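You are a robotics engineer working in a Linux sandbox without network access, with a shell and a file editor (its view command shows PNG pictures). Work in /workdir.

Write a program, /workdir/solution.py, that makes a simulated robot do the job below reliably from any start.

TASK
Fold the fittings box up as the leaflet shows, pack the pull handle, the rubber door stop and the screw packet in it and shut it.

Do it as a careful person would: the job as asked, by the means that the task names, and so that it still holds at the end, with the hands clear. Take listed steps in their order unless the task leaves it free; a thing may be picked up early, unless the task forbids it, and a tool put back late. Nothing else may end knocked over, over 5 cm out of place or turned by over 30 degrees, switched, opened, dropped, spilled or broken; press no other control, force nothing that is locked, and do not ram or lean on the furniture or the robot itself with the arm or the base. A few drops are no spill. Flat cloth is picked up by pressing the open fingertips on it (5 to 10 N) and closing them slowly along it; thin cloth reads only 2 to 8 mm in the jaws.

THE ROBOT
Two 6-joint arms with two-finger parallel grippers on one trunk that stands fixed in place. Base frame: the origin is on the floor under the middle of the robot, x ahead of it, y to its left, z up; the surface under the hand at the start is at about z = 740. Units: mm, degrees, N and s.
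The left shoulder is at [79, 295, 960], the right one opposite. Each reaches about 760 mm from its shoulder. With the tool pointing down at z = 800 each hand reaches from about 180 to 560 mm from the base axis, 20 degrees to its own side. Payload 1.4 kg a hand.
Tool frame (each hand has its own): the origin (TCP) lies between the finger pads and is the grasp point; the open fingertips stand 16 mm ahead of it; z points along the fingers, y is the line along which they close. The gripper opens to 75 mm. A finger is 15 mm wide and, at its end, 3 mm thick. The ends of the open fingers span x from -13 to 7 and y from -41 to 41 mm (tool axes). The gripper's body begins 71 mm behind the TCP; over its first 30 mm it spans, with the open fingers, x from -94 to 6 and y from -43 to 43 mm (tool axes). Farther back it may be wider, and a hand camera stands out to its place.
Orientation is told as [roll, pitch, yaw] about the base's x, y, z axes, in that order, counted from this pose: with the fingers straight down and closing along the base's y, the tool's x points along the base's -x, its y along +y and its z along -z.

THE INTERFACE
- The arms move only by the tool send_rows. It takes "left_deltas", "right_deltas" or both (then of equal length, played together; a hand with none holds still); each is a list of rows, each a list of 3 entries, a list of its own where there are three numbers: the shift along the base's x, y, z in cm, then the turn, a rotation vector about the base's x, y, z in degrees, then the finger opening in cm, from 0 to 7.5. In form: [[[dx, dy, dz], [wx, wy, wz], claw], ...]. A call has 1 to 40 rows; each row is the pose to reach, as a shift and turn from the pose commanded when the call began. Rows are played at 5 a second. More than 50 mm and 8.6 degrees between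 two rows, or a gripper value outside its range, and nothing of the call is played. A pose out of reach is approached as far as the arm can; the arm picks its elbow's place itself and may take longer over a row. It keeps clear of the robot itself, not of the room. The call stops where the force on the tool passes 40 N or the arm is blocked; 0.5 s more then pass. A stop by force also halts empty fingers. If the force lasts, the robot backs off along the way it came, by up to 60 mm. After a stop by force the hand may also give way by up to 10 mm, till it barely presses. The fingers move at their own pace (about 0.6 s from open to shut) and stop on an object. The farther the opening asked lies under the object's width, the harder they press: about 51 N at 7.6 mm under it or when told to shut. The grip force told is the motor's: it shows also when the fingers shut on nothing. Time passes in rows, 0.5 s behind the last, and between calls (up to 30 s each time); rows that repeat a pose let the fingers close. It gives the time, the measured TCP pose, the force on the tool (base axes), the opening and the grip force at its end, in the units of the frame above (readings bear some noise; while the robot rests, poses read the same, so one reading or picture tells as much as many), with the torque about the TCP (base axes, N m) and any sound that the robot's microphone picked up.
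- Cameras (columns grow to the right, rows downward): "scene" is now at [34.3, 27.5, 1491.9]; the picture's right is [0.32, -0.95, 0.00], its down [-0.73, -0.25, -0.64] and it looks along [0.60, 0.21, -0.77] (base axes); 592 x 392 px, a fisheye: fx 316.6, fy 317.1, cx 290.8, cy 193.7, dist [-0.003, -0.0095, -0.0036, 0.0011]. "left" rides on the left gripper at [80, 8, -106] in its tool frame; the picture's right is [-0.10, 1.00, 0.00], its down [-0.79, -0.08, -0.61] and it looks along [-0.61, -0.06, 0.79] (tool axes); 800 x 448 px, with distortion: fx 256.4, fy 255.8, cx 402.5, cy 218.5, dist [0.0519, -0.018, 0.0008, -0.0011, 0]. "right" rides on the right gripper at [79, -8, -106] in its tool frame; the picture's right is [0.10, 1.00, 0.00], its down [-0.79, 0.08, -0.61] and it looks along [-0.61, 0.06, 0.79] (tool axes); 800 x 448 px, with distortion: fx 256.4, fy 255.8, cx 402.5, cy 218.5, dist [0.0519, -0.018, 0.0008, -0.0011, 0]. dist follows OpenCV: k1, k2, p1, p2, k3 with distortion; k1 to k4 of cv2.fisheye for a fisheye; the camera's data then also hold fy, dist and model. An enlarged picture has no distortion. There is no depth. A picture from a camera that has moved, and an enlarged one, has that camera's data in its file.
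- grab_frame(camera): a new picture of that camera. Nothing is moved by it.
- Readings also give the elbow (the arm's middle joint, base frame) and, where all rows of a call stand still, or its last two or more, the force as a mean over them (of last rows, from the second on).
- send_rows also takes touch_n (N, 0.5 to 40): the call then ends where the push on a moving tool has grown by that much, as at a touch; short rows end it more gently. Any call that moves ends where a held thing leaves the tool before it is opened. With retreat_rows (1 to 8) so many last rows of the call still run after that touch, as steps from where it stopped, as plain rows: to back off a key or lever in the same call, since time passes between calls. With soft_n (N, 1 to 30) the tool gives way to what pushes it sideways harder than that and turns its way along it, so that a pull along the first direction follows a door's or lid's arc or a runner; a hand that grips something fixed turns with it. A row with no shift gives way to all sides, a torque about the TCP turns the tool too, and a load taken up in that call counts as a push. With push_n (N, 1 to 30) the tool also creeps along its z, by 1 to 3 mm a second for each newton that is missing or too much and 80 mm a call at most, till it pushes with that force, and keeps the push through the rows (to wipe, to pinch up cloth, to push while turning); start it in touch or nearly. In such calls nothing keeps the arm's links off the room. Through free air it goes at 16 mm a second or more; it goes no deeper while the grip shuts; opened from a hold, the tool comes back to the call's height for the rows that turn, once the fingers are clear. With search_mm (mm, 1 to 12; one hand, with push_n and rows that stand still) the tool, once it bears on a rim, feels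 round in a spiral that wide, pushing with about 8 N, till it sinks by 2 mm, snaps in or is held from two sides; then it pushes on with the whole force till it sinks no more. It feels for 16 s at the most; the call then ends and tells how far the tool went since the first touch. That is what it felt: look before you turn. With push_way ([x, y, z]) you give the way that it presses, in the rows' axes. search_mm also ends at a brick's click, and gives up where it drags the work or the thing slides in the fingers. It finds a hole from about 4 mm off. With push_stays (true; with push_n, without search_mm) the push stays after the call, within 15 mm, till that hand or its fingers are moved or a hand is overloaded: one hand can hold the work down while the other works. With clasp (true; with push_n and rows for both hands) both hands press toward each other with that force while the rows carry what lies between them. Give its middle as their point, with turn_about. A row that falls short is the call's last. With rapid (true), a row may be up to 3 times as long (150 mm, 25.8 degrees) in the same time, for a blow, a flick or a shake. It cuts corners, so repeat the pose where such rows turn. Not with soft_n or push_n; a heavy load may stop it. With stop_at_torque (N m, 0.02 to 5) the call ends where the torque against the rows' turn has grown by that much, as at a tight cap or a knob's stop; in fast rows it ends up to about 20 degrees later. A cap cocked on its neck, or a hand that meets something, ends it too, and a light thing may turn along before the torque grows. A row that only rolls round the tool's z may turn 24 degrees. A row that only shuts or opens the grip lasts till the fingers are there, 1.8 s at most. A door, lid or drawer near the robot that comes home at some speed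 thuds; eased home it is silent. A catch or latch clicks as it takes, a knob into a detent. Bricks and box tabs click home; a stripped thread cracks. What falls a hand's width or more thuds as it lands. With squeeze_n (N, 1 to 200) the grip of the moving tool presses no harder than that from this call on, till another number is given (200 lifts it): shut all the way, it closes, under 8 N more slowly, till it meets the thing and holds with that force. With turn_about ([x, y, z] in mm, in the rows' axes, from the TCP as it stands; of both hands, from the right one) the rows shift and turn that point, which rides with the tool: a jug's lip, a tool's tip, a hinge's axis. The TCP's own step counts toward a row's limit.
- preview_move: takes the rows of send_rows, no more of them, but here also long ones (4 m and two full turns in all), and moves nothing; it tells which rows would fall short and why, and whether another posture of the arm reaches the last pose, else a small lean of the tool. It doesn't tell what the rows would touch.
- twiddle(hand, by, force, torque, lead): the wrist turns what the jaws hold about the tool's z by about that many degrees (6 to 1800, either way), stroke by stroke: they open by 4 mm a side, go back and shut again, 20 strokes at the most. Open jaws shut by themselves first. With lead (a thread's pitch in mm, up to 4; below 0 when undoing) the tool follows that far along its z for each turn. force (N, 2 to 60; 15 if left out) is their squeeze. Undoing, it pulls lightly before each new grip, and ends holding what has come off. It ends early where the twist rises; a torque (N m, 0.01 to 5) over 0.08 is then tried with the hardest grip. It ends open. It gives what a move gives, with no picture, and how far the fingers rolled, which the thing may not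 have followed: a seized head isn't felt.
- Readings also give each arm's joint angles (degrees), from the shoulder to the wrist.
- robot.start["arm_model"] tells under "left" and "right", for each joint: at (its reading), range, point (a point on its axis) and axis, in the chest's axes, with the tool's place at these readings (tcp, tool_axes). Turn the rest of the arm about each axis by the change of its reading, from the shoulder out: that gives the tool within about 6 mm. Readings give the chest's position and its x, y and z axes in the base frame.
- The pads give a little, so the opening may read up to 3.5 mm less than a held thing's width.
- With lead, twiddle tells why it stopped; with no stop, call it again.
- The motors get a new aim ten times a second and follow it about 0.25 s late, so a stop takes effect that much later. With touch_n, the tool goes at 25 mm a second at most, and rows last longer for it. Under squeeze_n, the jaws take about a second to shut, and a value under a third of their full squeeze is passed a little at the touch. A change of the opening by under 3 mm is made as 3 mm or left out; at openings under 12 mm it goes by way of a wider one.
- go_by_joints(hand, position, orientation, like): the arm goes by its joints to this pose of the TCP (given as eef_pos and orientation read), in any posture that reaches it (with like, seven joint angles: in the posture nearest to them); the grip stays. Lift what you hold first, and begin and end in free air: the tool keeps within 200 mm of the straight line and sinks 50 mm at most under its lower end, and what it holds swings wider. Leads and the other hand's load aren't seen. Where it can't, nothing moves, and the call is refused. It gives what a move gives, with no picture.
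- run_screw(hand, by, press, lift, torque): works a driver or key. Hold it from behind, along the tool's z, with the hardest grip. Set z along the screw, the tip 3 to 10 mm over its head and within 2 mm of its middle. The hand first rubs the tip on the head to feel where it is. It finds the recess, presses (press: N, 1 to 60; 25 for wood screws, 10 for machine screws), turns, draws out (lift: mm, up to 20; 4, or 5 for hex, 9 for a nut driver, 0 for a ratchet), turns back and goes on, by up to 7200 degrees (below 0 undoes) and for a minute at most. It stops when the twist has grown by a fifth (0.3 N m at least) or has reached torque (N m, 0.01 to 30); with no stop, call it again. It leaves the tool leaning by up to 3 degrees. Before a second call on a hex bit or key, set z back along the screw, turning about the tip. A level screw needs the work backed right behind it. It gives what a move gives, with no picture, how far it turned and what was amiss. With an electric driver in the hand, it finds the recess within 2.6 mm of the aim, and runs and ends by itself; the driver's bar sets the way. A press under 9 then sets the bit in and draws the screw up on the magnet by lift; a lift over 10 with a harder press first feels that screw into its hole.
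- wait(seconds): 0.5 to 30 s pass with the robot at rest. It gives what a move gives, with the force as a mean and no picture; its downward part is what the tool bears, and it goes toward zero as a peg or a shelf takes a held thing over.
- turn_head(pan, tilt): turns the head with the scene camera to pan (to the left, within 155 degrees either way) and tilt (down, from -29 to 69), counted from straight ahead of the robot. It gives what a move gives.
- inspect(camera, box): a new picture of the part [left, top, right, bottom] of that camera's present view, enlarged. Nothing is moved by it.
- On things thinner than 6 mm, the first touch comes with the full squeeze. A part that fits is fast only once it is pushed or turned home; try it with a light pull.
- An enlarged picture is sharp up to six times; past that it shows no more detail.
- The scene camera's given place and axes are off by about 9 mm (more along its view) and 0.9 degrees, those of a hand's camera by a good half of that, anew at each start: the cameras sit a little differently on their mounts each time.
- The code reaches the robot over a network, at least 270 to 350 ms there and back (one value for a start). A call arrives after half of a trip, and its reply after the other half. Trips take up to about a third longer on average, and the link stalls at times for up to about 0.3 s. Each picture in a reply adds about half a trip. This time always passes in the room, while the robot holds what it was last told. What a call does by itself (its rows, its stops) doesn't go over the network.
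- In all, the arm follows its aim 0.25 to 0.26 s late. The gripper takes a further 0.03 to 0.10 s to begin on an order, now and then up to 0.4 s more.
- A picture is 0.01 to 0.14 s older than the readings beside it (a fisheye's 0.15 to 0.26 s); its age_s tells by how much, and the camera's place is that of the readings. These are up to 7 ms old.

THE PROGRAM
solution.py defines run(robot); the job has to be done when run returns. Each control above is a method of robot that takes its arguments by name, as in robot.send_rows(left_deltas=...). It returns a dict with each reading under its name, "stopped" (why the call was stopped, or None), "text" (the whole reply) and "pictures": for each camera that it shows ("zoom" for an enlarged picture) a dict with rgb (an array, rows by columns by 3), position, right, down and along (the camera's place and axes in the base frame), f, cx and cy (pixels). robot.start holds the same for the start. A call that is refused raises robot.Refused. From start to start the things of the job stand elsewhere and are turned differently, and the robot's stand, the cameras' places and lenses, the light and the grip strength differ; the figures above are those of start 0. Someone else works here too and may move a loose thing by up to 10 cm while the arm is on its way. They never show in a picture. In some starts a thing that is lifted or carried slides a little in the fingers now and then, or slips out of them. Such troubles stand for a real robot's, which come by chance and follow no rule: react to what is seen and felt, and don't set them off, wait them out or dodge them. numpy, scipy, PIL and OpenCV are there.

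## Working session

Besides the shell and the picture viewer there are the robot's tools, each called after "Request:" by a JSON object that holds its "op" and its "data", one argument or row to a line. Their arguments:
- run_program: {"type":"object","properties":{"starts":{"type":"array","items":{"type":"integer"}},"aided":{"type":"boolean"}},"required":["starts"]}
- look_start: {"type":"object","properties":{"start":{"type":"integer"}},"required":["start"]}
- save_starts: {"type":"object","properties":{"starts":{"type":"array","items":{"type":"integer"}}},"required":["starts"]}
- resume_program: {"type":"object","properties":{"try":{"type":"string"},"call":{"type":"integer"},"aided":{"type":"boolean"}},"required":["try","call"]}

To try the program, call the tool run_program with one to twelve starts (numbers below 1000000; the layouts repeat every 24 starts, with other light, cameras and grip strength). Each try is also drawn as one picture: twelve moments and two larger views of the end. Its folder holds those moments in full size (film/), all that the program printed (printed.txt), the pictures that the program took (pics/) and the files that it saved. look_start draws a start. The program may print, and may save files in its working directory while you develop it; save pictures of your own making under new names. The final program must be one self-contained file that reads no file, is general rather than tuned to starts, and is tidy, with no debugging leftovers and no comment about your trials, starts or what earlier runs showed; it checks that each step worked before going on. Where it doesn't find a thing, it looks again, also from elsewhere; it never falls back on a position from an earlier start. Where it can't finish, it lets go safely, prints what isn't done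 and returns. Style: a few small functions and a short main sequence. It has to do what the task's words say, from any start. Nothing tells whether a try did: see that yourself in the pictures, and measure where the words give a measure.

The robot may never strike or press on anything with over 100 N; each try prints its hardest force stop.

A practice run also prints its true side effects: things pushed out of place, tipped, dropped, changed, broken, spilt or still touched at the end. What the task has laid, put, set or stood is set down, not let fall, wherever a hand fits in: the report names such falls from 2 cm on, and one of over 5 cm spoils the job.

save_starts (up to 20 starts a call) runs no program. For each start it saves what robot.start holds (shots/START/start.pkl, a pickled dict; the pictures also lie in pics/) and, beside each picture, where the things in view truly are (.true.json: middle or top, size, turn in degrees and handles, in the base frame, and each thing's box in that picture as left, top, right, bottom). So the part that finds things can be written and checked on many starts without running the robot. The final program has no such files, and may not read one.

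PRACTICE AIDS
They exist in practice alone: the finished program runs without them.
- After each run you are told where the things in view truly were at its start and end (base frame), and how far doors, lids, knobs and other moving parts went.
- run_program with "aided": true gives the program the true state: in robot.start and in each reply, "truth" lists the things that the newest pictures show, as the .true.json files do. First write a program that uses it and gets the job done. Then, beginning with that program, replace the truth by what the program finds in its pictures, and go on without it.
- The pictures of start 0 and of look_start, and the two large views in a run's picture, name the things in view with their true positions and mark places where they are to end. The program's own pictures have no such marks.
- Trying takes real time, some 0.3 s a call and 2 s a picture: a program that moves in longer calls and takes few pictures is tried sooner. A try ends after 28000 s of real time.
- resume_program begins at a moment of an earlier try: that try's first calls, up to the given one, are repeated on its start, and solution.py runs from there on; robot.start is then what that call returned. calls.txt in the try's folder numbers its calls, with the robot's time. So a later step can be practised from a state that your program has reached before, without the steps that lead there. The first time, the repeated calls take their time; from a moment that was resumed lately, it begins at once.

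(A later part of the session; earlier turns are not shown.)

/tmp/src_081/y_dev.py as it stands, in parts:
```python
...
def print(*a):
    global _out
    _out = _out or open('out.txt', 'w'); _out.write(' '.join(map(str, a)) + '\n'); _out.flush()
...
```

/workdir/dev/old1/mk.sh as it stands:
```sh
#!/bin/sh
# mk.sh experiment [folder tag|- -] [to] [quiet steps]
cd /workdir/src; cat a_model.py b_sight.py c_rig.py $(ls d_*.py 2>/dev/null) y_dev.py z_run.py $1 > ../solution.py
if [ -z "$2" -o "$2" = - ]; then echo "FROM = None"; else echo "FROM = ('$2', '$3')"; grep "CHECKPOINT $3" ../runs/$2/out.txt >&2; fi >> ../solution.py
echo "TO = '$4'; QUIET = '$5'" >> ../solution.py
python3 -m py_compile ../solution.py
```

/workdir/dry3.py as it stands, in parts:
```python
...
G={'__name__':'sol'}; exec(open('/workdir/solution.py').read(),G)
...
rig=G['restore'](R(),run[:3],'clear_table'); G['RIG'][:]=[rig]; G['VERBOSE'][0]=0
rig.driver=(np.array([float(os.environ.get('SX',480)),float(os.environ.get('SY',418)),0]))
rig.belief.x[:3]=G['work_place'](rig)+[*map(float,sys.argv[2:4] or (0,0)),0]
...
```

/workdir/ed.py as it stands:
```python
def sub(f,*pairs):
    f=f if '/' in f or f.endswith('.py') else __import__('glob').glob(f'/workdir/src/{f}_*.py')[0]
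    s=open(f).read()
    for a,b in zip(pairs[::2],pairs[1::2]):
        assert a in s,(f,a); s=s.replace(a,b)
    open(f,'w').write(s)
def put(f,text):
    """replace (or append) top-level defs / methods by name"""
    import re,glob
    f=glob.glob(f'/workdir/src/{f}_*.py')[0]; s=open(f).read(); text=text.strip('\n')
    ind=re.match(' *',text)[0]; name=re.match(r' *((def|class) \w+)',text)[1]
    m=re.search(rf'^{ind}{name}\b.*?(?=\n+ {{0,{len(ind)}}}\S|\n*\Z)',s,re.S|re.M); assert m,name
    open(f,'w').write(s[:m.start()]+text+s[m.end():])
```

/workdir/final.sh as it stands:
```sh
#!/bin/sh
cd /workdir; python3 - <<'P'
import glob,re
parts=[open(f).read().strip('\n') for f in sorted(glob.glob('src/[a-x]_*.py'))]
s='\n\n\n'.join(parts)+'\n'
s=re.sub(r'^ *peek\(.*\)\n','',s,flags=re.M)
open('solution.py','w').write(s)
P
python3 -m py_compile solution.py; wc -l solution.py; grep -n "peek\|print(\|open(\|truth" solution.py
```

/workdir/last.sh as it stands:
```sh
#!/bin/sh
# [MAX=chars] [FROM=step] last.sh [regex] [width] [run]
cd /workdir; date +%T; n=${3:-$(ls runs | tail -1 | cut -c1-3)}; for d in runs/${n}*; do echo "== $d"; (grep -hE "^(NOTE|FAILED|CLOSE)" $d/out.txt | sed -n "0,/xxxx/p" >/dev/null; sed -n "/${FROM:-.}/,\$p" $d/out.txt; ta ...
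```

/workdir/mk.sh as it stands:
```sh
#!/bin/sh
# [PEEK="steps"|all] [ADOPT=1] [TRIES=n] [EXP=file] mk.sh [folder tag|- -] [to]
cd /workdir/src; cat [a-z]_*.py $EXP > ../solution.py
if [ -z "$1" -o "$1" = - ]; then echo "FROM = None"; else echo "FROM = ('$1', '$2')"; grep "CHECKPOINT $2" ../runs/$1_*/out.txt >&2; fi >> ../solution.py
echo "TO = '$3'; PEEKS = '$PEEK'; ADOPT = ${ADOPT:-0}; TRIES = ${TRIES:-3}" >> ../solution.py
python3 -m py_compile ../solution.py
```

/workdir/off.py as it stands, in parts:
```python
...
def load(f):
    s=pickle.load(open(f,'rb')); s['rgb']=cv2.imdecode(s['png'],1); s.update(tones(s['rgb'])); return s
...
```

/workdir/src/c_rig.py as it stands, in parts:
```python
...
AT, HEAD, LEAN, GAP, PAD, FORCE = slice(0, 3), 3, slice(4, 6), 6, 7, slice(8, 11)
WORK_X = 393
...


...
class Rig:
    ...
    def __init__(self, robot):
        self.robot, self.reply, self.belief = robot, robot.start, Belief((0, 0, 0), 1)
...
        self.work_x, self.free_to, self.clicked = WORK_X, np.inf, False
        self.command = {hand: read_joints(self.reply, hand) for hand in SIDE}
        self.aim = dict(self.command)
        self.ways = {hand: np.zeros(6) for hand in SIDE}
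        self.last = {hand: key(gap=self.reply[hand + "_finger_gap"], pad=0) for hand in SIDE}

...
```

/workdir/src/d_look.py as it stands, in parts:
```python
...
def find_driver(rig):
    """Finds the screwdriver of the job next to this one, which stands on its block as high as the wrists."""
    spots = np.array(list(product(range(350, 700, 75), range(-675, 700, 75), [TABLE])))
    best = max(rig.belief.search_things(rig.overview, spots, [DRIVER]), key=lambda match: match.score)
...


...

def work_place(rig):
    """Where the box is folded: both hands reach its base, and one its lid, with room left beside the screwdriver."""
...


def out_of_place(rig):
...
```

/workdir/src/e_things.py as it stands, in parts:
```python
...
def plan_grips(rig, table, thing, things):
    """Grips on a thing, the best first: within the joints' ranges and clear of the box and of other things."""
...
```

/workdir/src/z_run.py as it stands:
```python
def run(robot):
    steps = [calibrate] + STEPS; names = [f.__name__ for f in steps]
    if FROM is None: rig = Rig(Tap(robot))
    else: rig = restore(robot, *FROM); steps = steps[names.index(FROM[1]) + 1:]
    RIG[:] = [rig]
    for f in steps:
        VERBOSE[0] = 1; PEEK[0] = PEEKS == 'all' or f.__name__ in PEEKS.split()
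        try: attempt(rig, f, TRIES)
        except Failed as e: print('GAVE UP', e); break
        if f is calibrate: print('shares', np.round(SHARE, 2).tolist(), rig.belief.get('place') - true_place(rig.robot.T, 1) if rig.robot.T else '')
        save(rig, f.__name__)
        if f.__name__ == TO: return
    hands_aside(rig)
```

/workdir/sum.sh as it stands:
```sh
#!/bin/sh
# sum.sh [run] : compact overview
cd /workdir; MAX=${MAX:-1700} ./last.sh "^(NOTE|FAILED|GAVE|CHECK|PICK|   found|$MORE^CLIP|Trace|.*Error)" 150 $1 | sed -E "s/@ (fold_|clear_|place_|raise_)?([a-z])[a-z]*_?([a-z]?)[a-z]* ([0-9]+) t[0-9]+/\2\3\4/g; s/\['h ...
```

Request:
{"op": "run_program", "data": {
  "starts": [109,102,112,113],
  "aided": true
}}

```text
start 109: the program crashed; ended at 56 s after 25 calls; force stops 0; side effects: none; picture: runs/084_start109/film.png
truly, at the start (base frame, mm): fittings box middle [411.0, -31.0, 741.0], turned 157.0 degrees; pull handle middle [513.0, 295.0, 750.0], turned 158.0 degrees; fittings box inside top [410.0, -32.0, 743.0], turned 157.0 degrees; rubber door stop middle [498.0, 194.0, 750.0], turned 140.0 degrees; screw packet middle [404.0, -429.0, 750.0], turned 107.0 degrees; fittings box back wall middle [371.0, -124.0, 741.0], turned to -0.0 degrees (shut 90.0, open 0.0); fittings box right back ear middle [255.0, -74.0, 741.0], turned to 0.0 degrees (shut 90.0, open 0.0); fittings box lid middle [333.0, -212.0, 741.0], turned to 0.0 degrees (shut 90.0, open 0.0); fittings box right lid wing middle [226.0, -170.0, 741.0], turned to 0.0 degrees (shut 90.0, open 0.0); electric cross screwdriver middle [484.0, 420.0, 899.0], turned -90.0 degrees; fittings box right side middle [295.0, 19.0, 741.0], turned to 0.0 degrees (shut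 90.0, open 0.0); hanger screw middle [370.0, 453.0, 762.0], turned 0.0 degrees; hanger screw middle [370.0, 478.0, 762.0], turned 0.0 degrees; hanger screw middle [370.0, 428.0, 762.0], turned 0.0 degrees; fittings box lid flap middle [297.0, -296.0, 741.0], turned to 0.0 degrees (shut 90.0, open 0.0); hanger screw middle [370.0, 403.0, 762.0], turned 0.0 degrees
truly, at the end (base frame, mm): fittings box middle [411.0, -31.0, 741.0], turned 157.0 degrees; pull handle middle [513.0, 295.0, 750.0], turned 158.0 degrees; fittings box inside top [410.0, -32.0, 743.0], turned 157.0 degrees; rubber door stop middle [498.0, 194.0, 750.0], turned 140.0 degrees; screw packet middle [404.0, -429.0, 750.0], turned 107.0 degrees; electric cross screwdriver middle [484.0, 420.0, 899.0], turned -90.0 degrees; screw block middle [370.0, 440.0, 750.0], turned -90.0 degrees; fittings box lid flap middle [297.0, -296.0, 741.0], turned to 0.0 degrees (shut 90.0, open 0.0); nylon wheel middle [300.0, 680.0, 745.0], turned -90.0 degrees; tool block middle [485.0, 420.0, 775.0], turned -90.0 degrees; fittings box lid middle [333.0, -212.0, 741.0], turned to 0.0 degrees (shut 90.0, open 0.0); nylon wheel middle [300.0, 755.0, 745.0], turned -90.0 degrees; fittings box right lid wing middle [226.0, -170.0, 741.0], turned to 0.0 degrees (shut 90.0, open 0.0); fittings box left lid wing middle [439.0, -261.0, 741.0], turned to 0.0 degrees (shut 90.0, open 0.0)
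truly, parts that move: fittings box back wall turns from 90 (shut) to 0 (open) degrees: -0 at the start, -0 to -0 on the way, -0 at the end; fittings box right back ear turns from 90 (shut) to 0 (open) degrees: 0 at the start, 0 to 0 on the way, 0 at the end; fittings box lid turns from 90 (shut) to 0 (open) degrees: 0 at the start, 0 to 0 on the way, 0 at the end; fittings box right lid wing turns from 90 (shut) to 0 (open) degrees: 0 at the start, 0 to 0 on the way, 0 at the end; fittings box right side turns from 90 (shut) to 0 (open) degrees: 0 at the start, 0 to 0 on the way, 0 at the end; fittings box lid flap turns from 90 (shut) to 0 (open) degrees: 0 at the start, 0 to 0 on the way, 0 at the end; way bar (green end pushed in: it drives in; red: o slides from -5 (shut) to 5 (open) mm: 5 at the start, 5 to 5 on the way, 5 at the end; fittings box left lid wing turns from 90 (shut) to 0 (open) degrees: 0 at the start, 0 to 0 on the way, 0 at the end
Traceback (most recent call last):
  File "solution.py", line 1813, in run
    save(rig, f.__name__)
    ~~~~^^^^^^^^^^^^^^^^^
  File "solution.py", line 1780, in save
    pickle.dump((d, rig.belief.__dict__, rig.robot.n), open(f'ck_{tag}.pkl', 'wb')); print('CHECKPOINT', tag, rig.robot.n, f"t={rig.reply['t']:.0f}")
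    ~~~~~~~~~~~^^^^^^^^^^^^^^^^^^^^^^^^^^^^^^^^^^^^^^^^^^^^^^^^^^^^^^^^^^^^^^^^^^^^
_pickle.PicklingError: Can't pickle <class '<run_path>.Thing'>: import of module '<run_path>' failed

start 102: the program crashed; ended at 56 s after 25 calls; force stops 0; side effects: none; picture: runs/084_start102/film.png
truly, at the start (base frame, mm): fittings box middle [443.0, -149.0, 741.0], turned -4.0 degrees; pull handle middle [544.0, 216.0, 750.0], turned -77.0 degrees; fittings box inside top [443.0, -147.0, 743.0], turned -4.0 degrees; rubber door stop middle [256.0, 159.0, 750.0], turned -69.0 degrees; screw packet middle [472.0, -443.0, 750.0], turned -23.0 degrees; fittings box left front ear middle [310.0, -242.0, 741.0], turned to -0.0 degrees (shut 90.0, open 0.0); fittings box left side middle [317.0, -140.0, 741.0], turned to 0.0 degrees (shut 90.0, open 0.0); fittings box front wall middle [436.0, -250.0, 741.0], turned to -0.0 degrees (shut 90.0, open 0.0); fittings box wall top middle [434.0, -278.0, 741.0], turned to -0.0 degrees (shut 90.0, open 0.0); fittings box inner wall middle [432.0, -305.0, 741.0], turned to -0.0 degrees (shut 90.0, open 0.0); fittings box left lid wing middle [342.0, 59.0, 741.0], turned to 0.0 degrees (shut 90.0, open 0.0); fittings box left back ear middle [325.0, -40.0, 741.0], turned to 0.0 degrees (shut 90.0, open 0.0); fittings box back wall middle [450.0, -48.0, 741.0], turned to -0.0 degrees (shut 90.0, open 0.0); fittings box lid middle [457.0, 48.0, 741.0], turned to 0.0 degrees (shut 90.0, open 0.0); fittings box right front ear middle [562.0, -260.0, 741.0], turned to -0.0 degrees (shut 90.0, open 0.0); fittings box lid flap middle [464.0, 139.0, 741.0], turned to 0.0 degrees (shut 90.0, open 0.0)
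truly, at the end (base frame, mm): fittings box middle [443.0, -149.0, 741.0], turned -4.0 degrees; pull handle middle [544.0, 216.0, 750.0], turned -77.0 degrees; fittings box inside top [443.0, -147.0, 743.0], turned -4.0 degrees; rubber door stop middle [256.0, 159.0, 750.0], turned -69.0 degrees; screw packet middle [472.0, -443.0, 750.0], turned -23.0 degrees; electric cross screwdriver middle [484.0, 420.0, 899.0], turned -90.0 degrees; screw block middle [370.0, 440.0, 750.0], turned -90.0 degrees; nylon wheel middle [300.0, 680.0, 745.0], turned -90.0 degrees; tool block middle [485.0, 420.0, 775.0], turned -90.0 degrees; fittings box left front ear middle [310.0, -242.0, 741.0], turned to -0.0 degrees (shut 90.0, open 0.0); fittings box inner wall middle [432.0, -305.0, 741.0], turned to -0.0 degrees (shut 90.0, open 0.0); fittings box wall top middle [434.0, -278.0, 741.0], turned to -0.0 degrees (shut 90.0, open 0.0); nylon wheel middle [300.0, 755.0, 745.0], turned -90.0 degrees; fittings box front wall middle [436.0, -250.0, 741.0], turned to -0.0 degrees (shut 90.0, open 0.0); fittings box left side middle [317.0, -140.0, 741.0], turned to 0.0 degrees (shut 90.0, open 0.0)
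truly, parts that move: fittings box left front ear turns from 90 (shut) to 0 (open) degrees: -0 at the start, -0 to -0 on the way, -0 at the end; fittings box left side turns from 90 (shut) to 0 (open) degrees: 0 at the start, 0 to 0 on the way, 0 at the end; fittings box front wall turns from 90 (shut) to 0 (open) degrees: -0 at the start, -0 to -0 on the way, -0 at the end; fittings box wall top turns from 90 (shut) to 0 (open) degrees: -0 at the start, -0 to -0 on the way, -0 at the end; fittings box inner wall turns from 90 (shut) to 0 (open) degrees: -0 at the start, -0 to -0 on the way, -0 at the end; fittings box left lid wing turns from 90 (shut) to 0 (open) degrees: 0 at the start, 0 to 0 on the way, 0 at the end; fittings box left back ear turns from 90 (shut) to 0 (open) degrees: 0 at the start, 0 to 0 on the way, 0 at the end; fittings box back wall turns from 90 (shut) to 0 (open) degrees: -0 at the start, -0 to -0 on the way, -0 at the end
Traceback (most recent call last):
  File "solution.py", line 1813, in run
    save(rig, f.__name__)
    ~~~~^^^^^^^^^^^^^^^^^
  File "solution.py", line 1780, in save
    pickle.dump((d, rig.belief.__dict__, rig.robot.n), open(f'ck_{tag}.pkl', 'wb')); print('CHECKPOINT', tag, rig.robot.n, f"t={rig.reply['t']:.0f}")
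    ~~~~~~~~~~~^^^^^^^^^^^^^^^^^^^^^^^^^^^^^^^^^^^^^^^^^^^^^^^^^^^^^^^^^^^^^^^^^^^^
_pickle.PicklingError: Can't pickle <class '<run_path>.Thing'>: import of module '<run_path>' failed

start 112: the program crashed; ended at 57 s after 25 calls; force stops 0; side effects: none; picture: runs/084_start112/film.png
truly, at the start (base frame, mm): fittings box middle [404.0, 161.0, 741.0], turned 176.0 degrees; pull handle middle [454.0, 377.0, 750.0], turned 19.0 degrees; fittings box inside top [404.0, 159.0, 743.0], turned 176.0 degrees; rubber door stop middle [410.0, 481.0, 750.0], turned 89.0 degrees; screw packet middle [599.0, -309.0, 750.0], turned -8.0 degrees; fittings box right lid wing middle [275.0, -31.0, 741.0], turned to 0.0 degrees (shut 90.0, open 0.0); fittings box right back ear middle [272.0, 69.0, 741.0], turned to 0.0 degrees (shut 90.0, open 0.0); fittings box right front ear middle [285.0, 271.0, 741.0], turned to -0.0 degrees (shut 90.0, open 0.0); fittings box lid middle [391.0, -36.0, 741.0], turned to 0.0 degrees (shut 90.0, open 0.0); fittings box right side middle [278.0, 169.0, 741.0], turned to 0.0 degrees (shut 90.0, open 0.0); fittings box back wall middle [397.0, 60.0, 741.0], turned to -0.0 degrees (shut 90.0, open 0.0); fittings box front wall middle [411.0, 262.0, 741.0], turned to -0.0 degrees (shut 90.0, open 0.0); fittings box wall top middle [413.0, 290.0, 741.0], turned to -0.0 degrees (shut 90.0, open 0.0); fittings box inner wall middle [415.0, 317.0, 741.0], turned to -0.0 degrees (shut 90.0, open 0.0); fittings box lid flap middle [385.0, -127.0, 741.0], turned to 0.0 degrees (shut 90.0, open 0.0); fittings box left lid wing middle [506.0, -47.0, 741.0], turned to 0.0 degrees (shut 90.0, open 0.0)
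truly, at the end (base frame, mm): fittings box middle [404.0, 161.0, 741.0], turned 176.0 degrees; pull handle middle [454.0, 377.0, 750.0], turned 19.0 degrees; fittings box inside top [404.0, 159.0, 743.0], turned 176.0 degrees; rubber door stop middle [410.0, 481.0, 750.0], turned 89.0 degrees; screw packet middle [599.0, -309.0, 750.0], turned -8.0 degrees; electric cross screwdriver middle [484.0, 570.0, 899.0], turned -90.0 degrees; screw block middle [370.0, 590.0, 750.0], turned -90.0 degrees; fittings box right front ear middle [285.0, 271.0, 741.0], turned to -0.0 degrees (shut 90.0, open 0.0); fittings box inner wall middle [415.0, 317.0, 741.0], turned to -0.0 degrees (shut 90.0, open 0.0); hub cap middle [300.0, 705.0, 745.0], turned 0.0 degrees; tool block middle [485.0, 570.0, 775.0], turned -90.0 degrees; fittings box wall top middle [413.0, 290.0, 741.0], turned to -0.0 degrees (shut 90.0, open 0.0); fittings box front wall middle [411.0, 262.0, 741.0], turned to -0.0 degrees (shut 90.0, open 0.0); fittings box right side middle [278.0, 169.0, 741.0], turned to 0.0 degrees (shut 90.0, open 0.0)
truly, parts that move: fittings box right lid wing turns from 90 (shut) to 0 (open) degrees: 0 at the start, 0 to 0 on the way, 0 at the end; fittings box right back ear turns from 90 (shut) to 0 (open) degrees: 0 at the start, 0 to 0 on the way, 0 at the end; fittings box right front ear turns from 90 (shut) to 0 (open) degrees: -0 at the start, -0 to -0 on the way, -0 at the end; fittings box lid turns from 90 (shut) to 0 (open) degrees: 0 at the start, 0 to 0 on the way, 0 at the end; fittings box right side turns from 90 (shut) to 0 (open) degrees: 0 at the start, 0 to 0 on the way, 0 at the end; fittings box back wall turns from 90 (shut) to 0 (open) degrees: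 -0 at the start, -0 to -0 on the way, -0 at the end; fittings box front wall turns from 90 (shut) to 0 (open) degrees: -0 at the start, -0 to -0 on the way, -0 at the end; fittings box wall top turns from 90 (shut) to 0 (open) degrees: -0 at the start, -0 to -0 on the way, -0 at the end
Traceback (most recent call last):
  File "solution.py", line 1813, in run
    save(rig, f.__name__)
    ~~~~^^^^^^^^^^^^^^^^^
  File "solution.py", line 1780, in save
    pickle.dump((d, rig.belief.__dict__, rig.robot.n), open(f'ck_{tag}.pkl', 'wb')); print('CHECKPOINT', tag, rig.robot.n, f"t={rig.reply['t']:.0f}")
    ~~~~~~~~~~~^^^^^^^^^^^^^^^^^^^^^^^^^^^^^^^^^^^^^^^^^^^^^^^^^^^^^^^^^^^^^^^^^^^^
_pickle.PicklingError: Can't pickle <class '<run_path>.Thing'>: import of module '<run_path>' failed

start 113: the program crashed; ended at 58 s after 25 calls; force stops 0; side effects: none; picture: runs/084_start113/film.png
truly, at the start (base frame, mm): fittings box middle [441.0, -1.0, 741.0], turned 2.0 degrees; pull handle middle [502.0, 387.0, 750.0], turned -7.0 degrees; fittings box inside top [441.0, 1.0, 743.0], turned 2.0 degrees; rubber door stop middle [602.0, 300.0, 750.0], turned -16.0 degrees; screw packet middle [683.0, -268.0, 750.0], turned 134.0 degrees; fittings box left front ear middle [320.0, -109.0, 741.0], turned to -0.0 degrees (shut 90.0, open 0.0); fittings box left side middle [315.0, -6.0, 741.0], turned to 0.0 degrees (shut 90.0, open 0.0); fittings box front wall middle [445.0, -102.0, 741.0], turned to -0.0 degrees (shut 90.0, open 0.0); fittings box wall top middle [447.0, -130.0, 741.0], turned to -0.0 degrees (shut 90.0, open 0.0); fittings box inner wall middle [448.0, -157.0, 741.0], turned to -0.0 degrees (shut 90.0, open 0.0); hanger screw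 middle [470.0, 553.0, 762.0], turned 0.0 degrees; hanger screw middle [470.0, 578.0, 762.0], turned 0.0 degrees; hanger screw middle [470.0, 603.0, 762.0], turned 0.0 degrees; hanger screw middle [470.0, 628.0, 762.0], turned 0.0 degrees; screw block middle [470.0, 590.0, 750.0], turned -90.0 degrees; hub cap middle [400.0, 705.0, 745.0], turned 0.0 degrees
truly, at the end (base frame, mm): fittings box middle [441.0, -1.0, 741.0], turned 2.0 degrees; pull handle middle [502.0, 387.0, 750.0], turned -7.0 degrees; fittings box inside top [441.0, 1.0, 743.0], turned 2.0 degrees; rubber door stop middle [602.0, 300.0, 750.0], turned -16.0 degrees; screw packet middle [683.0, -268.0, 750.0], turned 134.0 degrees; screw block middle [470.0, 590.0, 750.0], turned -90.0 degrees; fittings box lid flap middle [429.0, 288.0, 741.0], turned to 0.0 degrees (shut 90.0, open 0.0); fittings box left lid wing middle [317.0, 194.0, 741.0], turned to 0.0 degrees (shut 90.0, open 0.0); electric cross screwdriver middle [584.0, 570.0, 899.0], turned -90.0 degrees; fittings box lid middle [433.0, 196.0, 741.0], turned to 0.0 degrees (shut 90.0, open 0.0); tool block middle [585.0, 570.0, 775.0], turned -90.0 degrees
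truly, parts that move: fittings box left front ear turns from 90 (shut) to 0 (open) degrees: -0 at the start, -0 to -0 on the way, -0 at the end; fittings box left side turns from 90 (shut) to 0 (open) degrees: 0 at the start, 0 to 0 on the way, 0 at the end; fittings box front wall turns from 90 (shut) to 0 (open) degrees: -0 at the start, -0 to -0 on the way, -0 at the end; fittings box wall top turns from 90 (shut) to 0 (open) degrees: -0 at the start, -0 to -0 on the way, -0 at the end; fittings box inner wall turns from 90 (shut) to 0 (open) degrees: -0 at the start, -0 to -0 on the way, -0 at the end; fittings box lid flap turns from 90 (shut) to 0 (open) degrees: 0 at the start, 0 to 0 on the way, 0 at the end; fittings box left lid wing turns from 90 (shut) to 0 (open) degrees: 0 at the start, 0 to 0 on the way, 0 at the end; way bar (green end pushed in: it drives in; red: o slides from -5 (shut) to 5 (open) mm: 5 at the start, 5 to 5 on the way, 5 at the end
Traceback (most recent call last):
  File "solution.py", line 1813, in run
    save(rig, f.__name__)
    ~~~~^^^^^^^^^^^^^^^^^
  File "solution.py", line 1780, in save
    pickle.dump((d, rig.belief.__dict__, rig.robot.n), open(f'ck_{tag}.pkl', 'wb')); print('CHECKPOINT', tag, rig.robot.n, f"t={rig.reply['t']:.0f}")
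    ~~~~~~~~~~~^^^^^^^^^^^^^^^^^^^^^^^^^^^^^^^^^^^^^^^^^^^^^^^^^^^^^^^^^^^^^^^^^^^^
_pickle.PicklingError: Can't pickle <class '<run_path>.Thing'>: import of module '<run_path>' failed
```

```bash
cd /workdir; python3 - <<'P'
from ed import *
sub('c','WORK_X = 393\n','WORK_X = 393\nNOWHERE = 1e4 * Y\n','= None, None, set(), set()','= None, NOWHERE, set(), set()',
'''        if self.driver is None:
            return np.zeros(3)
''','','self.driver.place','self.driver')
sub('d','rig.driver = best if best.score > 0.25 else None','rig.driver = best.place if best.score > 0.25 else NOWHERE')
put('d','''
def work_place(rig):
    """Where the box is folded: both hands reach its base, and one its lid, with room left beside the screwdriver."""
    room = np.sign(rig.driver[1]) * np.interp(abs(rig.driver[1]), (420, 490), (25, 0))
    return np.array([rig.work_x, -85 * rig.belief.mirror - room, 0])
''')
sub('dry3.py',"G['DRIVER']._replace(place=np.array(","(np.array(")
sub('y',"if rig.robot.T else '')","if rig.robot.T else '', rig.driver)")
open('dry3.py','a').write("G['save'](rig,'x'); G['find_driver'](rig); print(rig.driver); G['save'](rig,'x')\n")
P
ADOPT=0 PEEK="" TRIES=3 ./mk.sh - -; WALL=36 python3 dry3.py 083_start109 0 15; grep -n "plan_grips" *.py | grep -v solution; cat findtest.py
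```

```text
('bend', 1284) 4 [-2, 4, 0] [-20, -188, 2, 177, 11, 35] fold_front
('withdraw', 829) 3 [-1, 2, 0] [0, -205, 115, 92, 0, 0] let_go
('withdraw', 829) 17 [-1, 17, 0] [0, -205, 115, 180, 0, 0] shut
['CLOSE 196 18']
e.py:6:    """The most nearly upright and square grip that the arm reaches, with the hand clear of other things."""''','''def plan_grips(table, name, place):
e.py:32:''','''        choices = [plan_grips(table, name, place) for name, place in find_things(rig, table, missed).items()
findtest.py:14:    t1=time.time(); G=[plan_grips(t,x,f)[0] for x in f]
plan.py:10:        p=np.array([*(T[n]['centre'][:2]+off[:2]),T[n]['yaw']%180*(n[0]!='r')]); t0=time.time(); g=plan_grips(t,n,p)[0]
"""findtest.py run:n ... ; n = the Table picture, the two zooms follow"""
from off import *
import types
def rigat(r,n):
    L=[load(f'runs/{r}/shots/{k:03d}.pkl') for k in range(n,n+3)]; rig=Rig.__new__(Rig); rig.belief=bel(L[0]); it=iter(L); rig.work_x=393
    rig.belief.brink=pickle.load(open(f'runs/{r}/ck_calibrate.pkl','rb'))[1].get('brink',0)
    rig.shoot=lambda *a:next(it); rig.robot=types.SimpleNamespace(n=n,T={k:v for s in L for k,v in s['T'].items()}); return rig
if __name__=='__main__':
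  from multiprocessing import Pool
  def one(a):
    r,n=a.split(':'); rig=rigat(r,int(n)); t=Table(rig); t0=time.time(); FOUND.clear()
    try: f=find_things(rig,t,[])
    except Exception as e: print(a,'ERR',e,[(n[:4],round(max(m.score for m in SCORES if m.name==n),2)) for n in PLACES_IN_BOX]); return
    t1=time.time(); G=[plan_grips(t,x,f)[0] for x in f]
    print('       ',a,f'{t1-t0:.1f}s {time.time()-t1:.1f}s',*[f'{g.hand[0]} c{g.cost:.0f} p{g.pitch} h{head_and_lean(g.frame)[0]:.0f} o{g.opening:.0f} {"W"*int(t.in_the_way(g.thing))};' for g in G],flush=True)
  for a in sys.argv[1:]: one(a)Traceback (most recent call last):
  File "<stdin>", line 14, in <module>
  File "/workdir/ed.py", line 5, in sub
    assert a in s,(f,a); s=s.replace(a,b)
           ^^^^^^
AssertionError: ('/workdir/src/y_dev.py', "if rig.robot.T else '')")
```

```bash
cd /workdir; python3 - <<'P'
from ed import *
sub('z',"if rig.robot.T else '')","if rig.robot.T else '', rig.driver)")
open('dry3.py','a').write("G['save'](rig,'x'); G['find_driver'](rig); print(rig.driver); G['save'](rig,'x')\n")
sub('findtest.py','plan_grips(t,x,f)','plan_grips(rig,t,x,f)',"    rig.shoot=lambda","    rig.overview=pickle.load(open(f'runs/{r}/ck_calibrate.pkl','rb'))[0]['overview']; find_driver(rig)\n    rig.shoot=lambda")
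P
grep -n "driver" src/[a-x]_*.py | cut -c1-150; ADOPT=0 PEEK="" TRIES=3 ./mk.sh - -; WALL=36 python3 dry3.py 083_start109 0 15 | tail -2; python3 findtest.py 083_start112:254 083_start109:243 083_start102:27 2>&1 | tail
```

```text
src/a_model.py:228:DRIVER = Thing("screwdriver", 1, (42, 42, 226), {}, [(block(42, 42, 120, 226), 1)])
src/c_rig.py:61:        self.overview, self.driver, self.adrift, self.laid = None, NOWHERE, set(), set()
src/c_rig.py:99:        """The shift that keeps an arm so far from the screwdriver."""
src/c_rig.py:101:        away = middles - laid_at(self.driver, np.minimum(middles[:, 2:] - TABLE, height - width / 4) * Z)
src/d_look.py:86:def find_driver(rig):
src/d_look.py:87:    """Finds the screwdriver of the job next to this one, which stands on its block as high as the wrists."""
src/d_look.py:90:    rig.driver = best.place if best.score > 0.25 else NOWHERE
src/d_look.py:103:    find_driver(rig)
src/d_look.py:117:    find_driver(rig)
src/d_look.py:140:    """Where the box is folded: both hands reach its base, and one its lid, with room left beside the screwdriver."""
src/d_look.py:141:    room = np.sign(rig.driver[1]) * np.interp(abs(rig.driver[1]), (420, 490), (25, 0))
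['CLOSE 196 18']
[487.7 409.9   0. ]
   found 254 pull [388,53,0] 0.84/0.41 e5 rubb [397,485,0] 0.76/0.51 e13 scre [599,-304,174] 0.72/0.30 e5
        083_start112:254 10.9s 1.2s l c28 p12 h180 o46 W; l c33 p36 h225 o68 ; r c21 p20 h174 o70 ;
   found 243 pull [514,287,156] 0.88/0.48 e8 rubb [304,316,0] 0.89/0.45 e5 scre [395,-433,102] 0.85/0.16 e10
        083_start109:243 10.5s 1.1s l c33 p12 h155 o46 ; l c0 p12 h180 o68 ; r c22 p12 h102 o70 ;
   found 27 pull [535,217,102] 0.88/0.44 e9 rubb [248,160,0] 0.89/0.47 e8 scre [468,-437,156] 0.69/0.37 e7
        083_start102:27 10.7s 1.1s l c17 p0 h102 o46 W; l c0 p12 h150 o68 W; r c16 p12 h156 o70 ;
```

Request:
{"op": "run_program", "data": {
  "starts": [109,102,112],
  "aided": true
}}

```text
start 109: the program ran to its end; ended at 941 s after 322 calls; force stops 0; side effects: none; picture: runs/085_start109/film.png
truly, at the start (base frame, mm): fittings box middle [411.0, -31.0, 741.0], turned 157.0 degrees; pull handle middle [513.0, 295.0, 750.0], turned 158.0 degrees; fittings box inside top [410.0, -32.0, 743.0], turned 157.0 degrees; rubber door stop middle [498.0, 194.0, 750.0], turned 140.0 degrees; screw packet middle [404.0, -429.0, 750.0], turned 107.0 degrees; fittings box back wall middle [371.0, -124.0, 741.0], turned to -0.0 degrees (shut 90.0, open 0.0); fittings box right back ear middle [255.0, -74.0, 741.0], turned to 0.0 degrees (shut 90.0, open 0.0); fittings box lid middle [333.0, -212.0, 741.0], turned to 0.0 degrees (shut 90.0, open 0.0); fittings box right lid wing middle [226.0, -170.0, 741.0], turned to 0.0 degrees (shut 90.0, open 0.0); electric cross screwdriver middle [484.0, 420.0, 899.0], turned -90.0 degrees; fittings box right side middle [295.0, 19.0, 741.0],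 turned to 0.0 degrees (shut 90.0, open 0.0); hanger screw middle [370.0, 453.0, 762.0], turned 0.0 degrees; hanger screw middle [370.0, 478.0, 762.0], turned 0.0 degrees; hanger screw middle [370.0, 428.0, 762.0], turned 0.0 degrees; fittings box lid flap middle [297.0, -296.0, 741.0], turned to 0.0 degrees (shut 90.0, open 0.0); hanger screw middle [370.0, 403.0, 762.0], turned 0.0 degrees
truly, at the end (base frame, mm): fittings box middle [397.0, 70.0, 741.0], turned -179.0 degrees; pull handle middle [394.0, 32.0, 753.0], turned -178.0 degrees; rubber door stop middle [336.0, 87.0, 753.0], turned 155.0 degrees; hub cap middle [300.0, 555.0, 745.0], turned 0.0 degrees; hanger screw middle [370.0, 478.0, 762.0], turned 0.0 degrees; hanger screw middle [370.0, 453.0, 762.0], turned 0.0 degrees; hanger screw middle [370.0, 428.0, 762.0], turned 0.0 degrees; electric cross screwdriver middle [484.0, 420.0, 899.0], turned -90.0 degrees; hanger screw middle [370.0, 403.0, 762.0], turned 0.0 degrees; screw block middle [370.0, 440.0, 750.0], turned -90.0 degrees; way bar (green end pushed in: it drives in; red: o middle [479.0, 420.0, 848.0], slid to 5.0 (shut -5.0, open 5.0); nylon wheel middle [300.0, 680.0, 745.0], turned -90.0 degrees; tool block middle [485.0, 420.0, 775.0], turned -90.0 degrees; nylon wheel middle [300.0, 755.0, 745.0], turned -90.0 degrees; fittings box wall top middle [395.0, 144.0, 791.0], turned to 87.7 degrees (shut 90.0, open 0.0); fittings box front wall middle [395.0, 147.0, 766.0], turned to 89.4 degrees (shut 90.0, open 0.0)
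truly, parts that move: fittings box back wall turns from 90 (shut) to 0 (open) degrees: -0 at the start, -0.1 to 90.5 on the way, 87.6 at the end; fittings box right back ear turns from 90 (shut) to 0 (open) degrees: 0 at the start, -7.2 to 167.1 on the way, 89.6 at the end; fittings box lid turns from 90 (shut) to 0 (open) degrees: 0 at the start, 0 to 95 on the way, 95 at the end; fittings box right lid wing turns from 90 (shut) to 0 (open) degrees: 0 at the start, 0 to 172 on the way, 90.9 at the end; fittings box right side turns from 90 (shut) to 0 (open) degrees: 0 at the start, 0 to 138.8 on the way, 89.7 at the end; fittings box lid flap turns from 90 (shut) to 0 (open) degrees: 0 at the start, 0 to 104.1 on the way, 84.6 at the end; way bar (green end pushed in: it drives in; red: o slides from -5 (shut) to 5 (open) mm: 5 at the start, 5 to 5 on the way, 5 at the end; fittings box left lid wing turns from 90 (shut) to 0 (open) degrees: 0 at the start, 0 to 172 on the way, 91.5 at the end

start 102: the program ran to its end; ended at 939 s after 324 calls; force stops 0; side effects: none; picture: runs/085_start102/film.png
truly, at the start (base frame, mm): fittings box middle [443.0, -149.0, 741.0], turned -4.0 degrees; pull handle middle [544.0, 216.0, 750.0], turned -77.0 degrees; fittings box inside top [443.0, -147.0, 743.0], turned -4.0 degrees; rubber door stop middle [256.0, 159.0, 750.0], turned -69.0 degrees; screw packet middle [472.0, -443.0, 750.0], turned -23.0 degrees; fittings box left front ear middle [310.0, -242.0, 741.0], turned to -0.0 degrees (shut 90.0, open 0.0); fittings box left side middle [317.0, -140.0, 741.0], turned to 0.0 degrees (shut 90.0, open 0.0); fittings box front wall middle [436.0, -250.0, 741.0], turned to -0.0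 degrees (shut 90.0, open 0.0); fittings box wall top middle [434.0, -278.0, 741.0], turned to -0.0 degrees (shut 90.0, open 0.0); fittings box inner wall middle [432.0, -305.0, 741.0], turned to -0.0 degrees (shut 90.0, open 0.0); fittings box left lid wing middle [342.0, 59.0, 741.0], turned to 0.0 degrees (shut 90.0, open 0.0); fittings box left back ear middle [325.0, -40.0, 741.0], turned to 0.0 degrees (shut 90.0, open 0.0); fittings box back wall middle [450.0, -48.0, 741.0], turned to -0.0 degrees (shut 90.0, open 0.0); fittings box lid middle [457.0, 48.0, 741.0], turned to 0.0 degrees (shut 90.0, open 0.0); fittings box right front ear middle [562.0, -260.0, 741.0], turned to -0.0 degrees (shut 90.0, open 0.0); fittings box lid flap middle [464.0, 139.0, 741.0], turned to 0.0 degrees (shut 90.0, open 0.0)
truly, at the end (base frame, mm): fittings box middle [398.0, -117.0, 741.0], turned -1.0 degrees; rubber door stop middle [339.0, -125.0, 753.0], turned -11.0 degrees; electric cross screwdriver middle [484.0, 420.0, 899.0], turned -90.0 degrees; screw block middle [370.0, 440.0, 750.0], turned -90.0 degrees; electric cross screwdriver shaft middle [485.0, 420.0, 795.0], turned to -0.0 degrees (shut 0.0, open 360.0); nylon wheel middle [300.0, 680.0, 745.0], turned -90.0 degrees; tool block middle [485.0, 420.0, 775.0], turned -90.0 degrees; nylon wheel middle [300.0, 755.0, 745.0], turned -90.0 degrees; fittings box wall top middle [397.0, -191.0, 791.0], turned to 87.5 degrees (shut 90.0, open 0.0); fittings box front wall middle [397.0, -194.0, 766.0], turned to 89.4 degrees (shut 90.0, open 0.0); fittings box inner wall middle [397.0, -187.0, 767.0], turned to 91.6 degrees (shut 90.0, open 0.0); fittings box lid flap middle [397.0, -182.0, 765.0], turned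 to 84.9 degrees (shut 90.0, open 0.0); fittings box left side middle [297.0, -115.0, 766.0], turned to 89.6 degrees (shut 90.0, open 0.0); fittings box left lid wing middle [302.0, -110.0, 769.0], turned to 91.1 degrees (shut 90.0, open 0.0)
truly, parts that move: fittings box left front ear turns from 90 (shut) to 0 (open) degrees: -0 at the start, -6.6 to 141.3 on the way, 89.6 at the end; fittings box left side turns from 90 (shut) to 0 (open) degrees: 0 at the start, 0 to 138.4 on the way, 89.6 at the end; fittings box front wall turns from 90 (shut) to 0 (open) degrees: -0 at the start, -0.1 to 91.6 on the way, 89.4 at the end; fittings box wall top turns from 90 (shut) to 0 (open) degrees: -0 at the start, -0 to 93.5 on the way, 87.5 at the end; fittings box inner wall turns from 90 (shut) to 0 (open) degrees: -0 at the start, -0 to 107.8 on the way, 91.6 at the end; fittings box left lid wing turns from 90 (shut) to 0 (open) degrees: 0 at the start, 0 to 172 on the way, 91.1 at the end; fittings box left back ear turns from 90 (shut) to 0 (open) degrees: 0 at the start, -6.6 to 165.2 on the way, 89.6 at the end; fittings box back wall turns from 90 (shut) to 0 (open) degrees: -0 at the start, -0.5 to 90.6 on the way, 87.6 at the end

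start 112: the program ran to its end; ended at 961 s after 328 calls; force stops 0; side effects: none; picture: runs/085_start112/film.png
truly, at the start (base frame, mm): fittings box middle [404.0, 161.0, 741.0], turned 176.0 degrees; pull handle middle [454.0, 377.0, 750.0], turned 19.0 degrees; fittings box inside top [404.0, 159.0, 743.0], turned 176.0 degrees; rubber door stop middle [410.0, 481.0, 750.0], turned 89.0 degrees; screw packet middle [599.0, -309.0, 750.0], turned -8.0 degrees; fittings box right lid wing middle [275.0, -31.0, 741.0], turned to 0.0 degrees (shut 90.0, open 0.0); fittings box right back ear middle [272.0, 69.0, 741.0], turned to 0.0 degrees (shut 90.0, open 0.0); fittings box right front ear middle [285.0, 271.0, 741.0], turned to -0.0 degrees (shut 90.0, open 0.0); fittings box lid middle [391.0, -36.0, 741.0], turned to 0.0 degrees (shut 90.0, open 0.0); fittings box right side middle [278.0, 169.0, 741.0], turned to 0.0 degrees (shut 90.0, open 0.0); fittings box back wall middle [397.0, 60.0, 741.0], turned to -0.0 degrees (shut 90.0, open 0.0); fittings box front wall middle [411.0, 262.0, 741.0], turned to -0.0 degrees (shut 90.0, open 0.0); fittings box wall top middle [413.0, 290.0, 741.0], turned to -0.0 degrees (shut 90.0, open 0.0); fittings box inner wall middle [415.0, 317.0, 741.0], turned to -0.0 degrees (shut 90.0, open 0.0); fittings box lid flap middle [385.0, -127.0, 741.0], turned to 0.0 degrees (shut 90.0, open 0.0); fittings box left lid wing middle [506.0, -47.0, 741.0], turned to 0.0 degrees (shut 90.0, open 0.0)
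truly, at the end (base frame, mm): fittings box middle [405.0, 89.0, 741.0], turned 180.0 degrees; rubber door stop middle [342.0, 111.0, 753.0], turned 29.0 degrees; screw packet middle [420.0, 105.0, 753.0], turned 0.0 degrees; hanger screw middle [370.0, 553.0, 762.0], turned 0.0 degrees; electric cross screwdriver middle [484.0, 570.0, 899.0], turned -90.0 degrees; hanger screw middle [370.0, 578.0, 762.0], turned 0.0 degrees; hanger screw middle [370.0, 603.0, 762.0], turned 0.0 degrees; way bar (green end pushed in: it drives in; red: o middle [479.0, 570.0, 848.0], slid to 5.0 (shut -5.0, open 5.0); screw block middle [370.0, 590.0, 750.0], turned -90.0 degrees; electric cross screwdriver shaft middle [485.0, 570.0, 795.0], turned to -0.0 degrees (shut 0.0, open 360.0); tool block middle [485.0, 570.0, 775.0], turned -90.0 degrees; hub cap middle [300.0, 760.0, 745.0], turned 0.0 degrees; fittings box wall top middle [406.0, 162.0, 791.0], turned to 88.1 degrees (shut 90.0, open 0.0); fittings box front wall middle [406.0, 166.0, 766.0], turned to 89.4 degrees (shut 90.0, open 0.0); fittings box inner wall middle [406.0, 158.0, 767.0], turned to 91.1 degrees (shut 90.0, open 0.0); fittings box lid flap middle [406.0, 154.0, 764.0], turned to 84.6 degrees (shut 90.0, open 0.0)
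truly, parts that move: fittings box right lid wing turns from 90 (shut) to 0 (open) degrees: 0 at the start, 0 to 172 on the way, 90.3 at the end; fittings box right back ear turns from 90 (shut) to 0 (open) degrees: 0 at the start, -10.4 to 164.7 on the way, 89.5 at the end; fittings box right front ear turns from 90 (shut) to 0 (open) degrees: -0 at the start, -10.4 to 138.8 on the way, 89.6 at the end; fittings box lid turns from 90 (shut) to 0 (open) degrees: 0 at the start, -0.3 to 95.1 on the way, 95.1 at the end; fittings box right side turns from 90 (shut) to 0 (open) degrees: 0 at the start, 0 to 139.8 on the way, 89.7 at the end; fittings box back wall turns from 90 (shut) to 0 (open) degrees: -0 at the start, -0.1 to 90.5 on the way, 87.6 at the end; fittings box front wall turns from 90 (shut) to 0 (open) degrees: -0 at the start, -0.1 to 91.4 on the way, 89.4 at the end; fittings box wall top turns from 90 (shut) to 0 (open) degrees: -0 at the start, -0.1 to 93.2 on the way, 88.1 at the end
```

```bash
cd /workdir; MORE="DRIVER|" ./sum.sh
```

```text
04:45:51
== runs/085_start102
DRIVER 1 send_rows [484, 420, 899, -90, 0];c25; found 29 pull [535,217,102] 0.90/0.44 e9 rubb [249,162,0] 0.90/0.47 e7 scre [466,-437,156] 0.71/0.37 e9;37 pull c17 p0 g16; found 46 pull [371,266,0] 0.76/0.41 e11;56 rubb c1 p12 g36; found 65 rubb [537,254,0] 0.86/0.47 e8;t66;s96;be120;fe144;176 CLICK;f183;w212;f227;b245;258 pull c0 p12 g16; found 267 pull [387,-65,0] 0.91/0.44 e6;275 rubb c0 p12 g36; found 284 rubb [333,-120,0] 0.90/0.51 e6;292 scre c17 p12 g39; found 301 scre [406,-132,0] 0.91/0.32 e5;p301;s323;
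== runs/085_start109
DRIVER 1 send_rows [484, 420, 899, -90, 0];c25; found 29 pull [514,287,156] 0.89/0.46 e8 rubb [499,188,0] 0.87/0.45 e6 scre [393,-432,102] 0.85/0.27 e11;37 rubb c0 p12 g35; found 46 rubb [303,292,0] 0.87/0.46 e5;t47;CLIP 76 left [-29.8 60.2 74.5 86.8 29. 65. ];s82;be106;fe130;163 CLICK;f170;w199;f214;b232;245 pull c32 p12 g17; found 254 pull [389,23,3] 0.86/0.46 e6;262 rubb c0 p12 g35; found 271 rubb [335,80,0] 0.92/0.45 e2;277 scre None; found 282 scre [340,-454,108] 0.83/0.15 e11;290 scre c28 p12 g39; found 299 scre [409,72,0] 0.92/0.16 e4;p299;s321;
== runs/085_start112
DRIVER 1 send_rows [484, 570, 899, -90, 0];c25; found 29 pull [443,378,21] 0.91/0.60 e11 rubb [397,483,0] 0.73/0.44 e13 scre [599,-304,174] 0.74/0.32 e5;37 pull c0 p12 g16; found 46 pull [509,367,0] 0.93/0.59 e12 rubb2 [391,476,140] 0.74/0.44 e20;t47;s89;be113;fe137;169 CLICK;f176;w200;f215;b232;245 pull c0 p12 g16; found 254 pull [390,58,0] 0.84/0.40 e5;262 scre c19 p20 g39; found 271 rubb [397,483,0] 0.75/0.63 e13 scre [415,109,0] 0.91/0.27 e6;279 rubb c33 p36 g36; found 288 rubb [387,348,0] 0.89/0.64 e11;296 rubb c0 p12 g36; found 305 rubb [336,112,0] 0.88/0.67 e6;p305;s327;
```

```bash
cd /workdir; ./final.sh; cp solution.py /tmp/final_b.py; cp -r src /tmp/src_b; awk 'length>125' solution.py | wc -l
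```

```text
1640 solution.py
1639:        print(f"Not done from '{step.__name__}' on: {trouble}")
1
```

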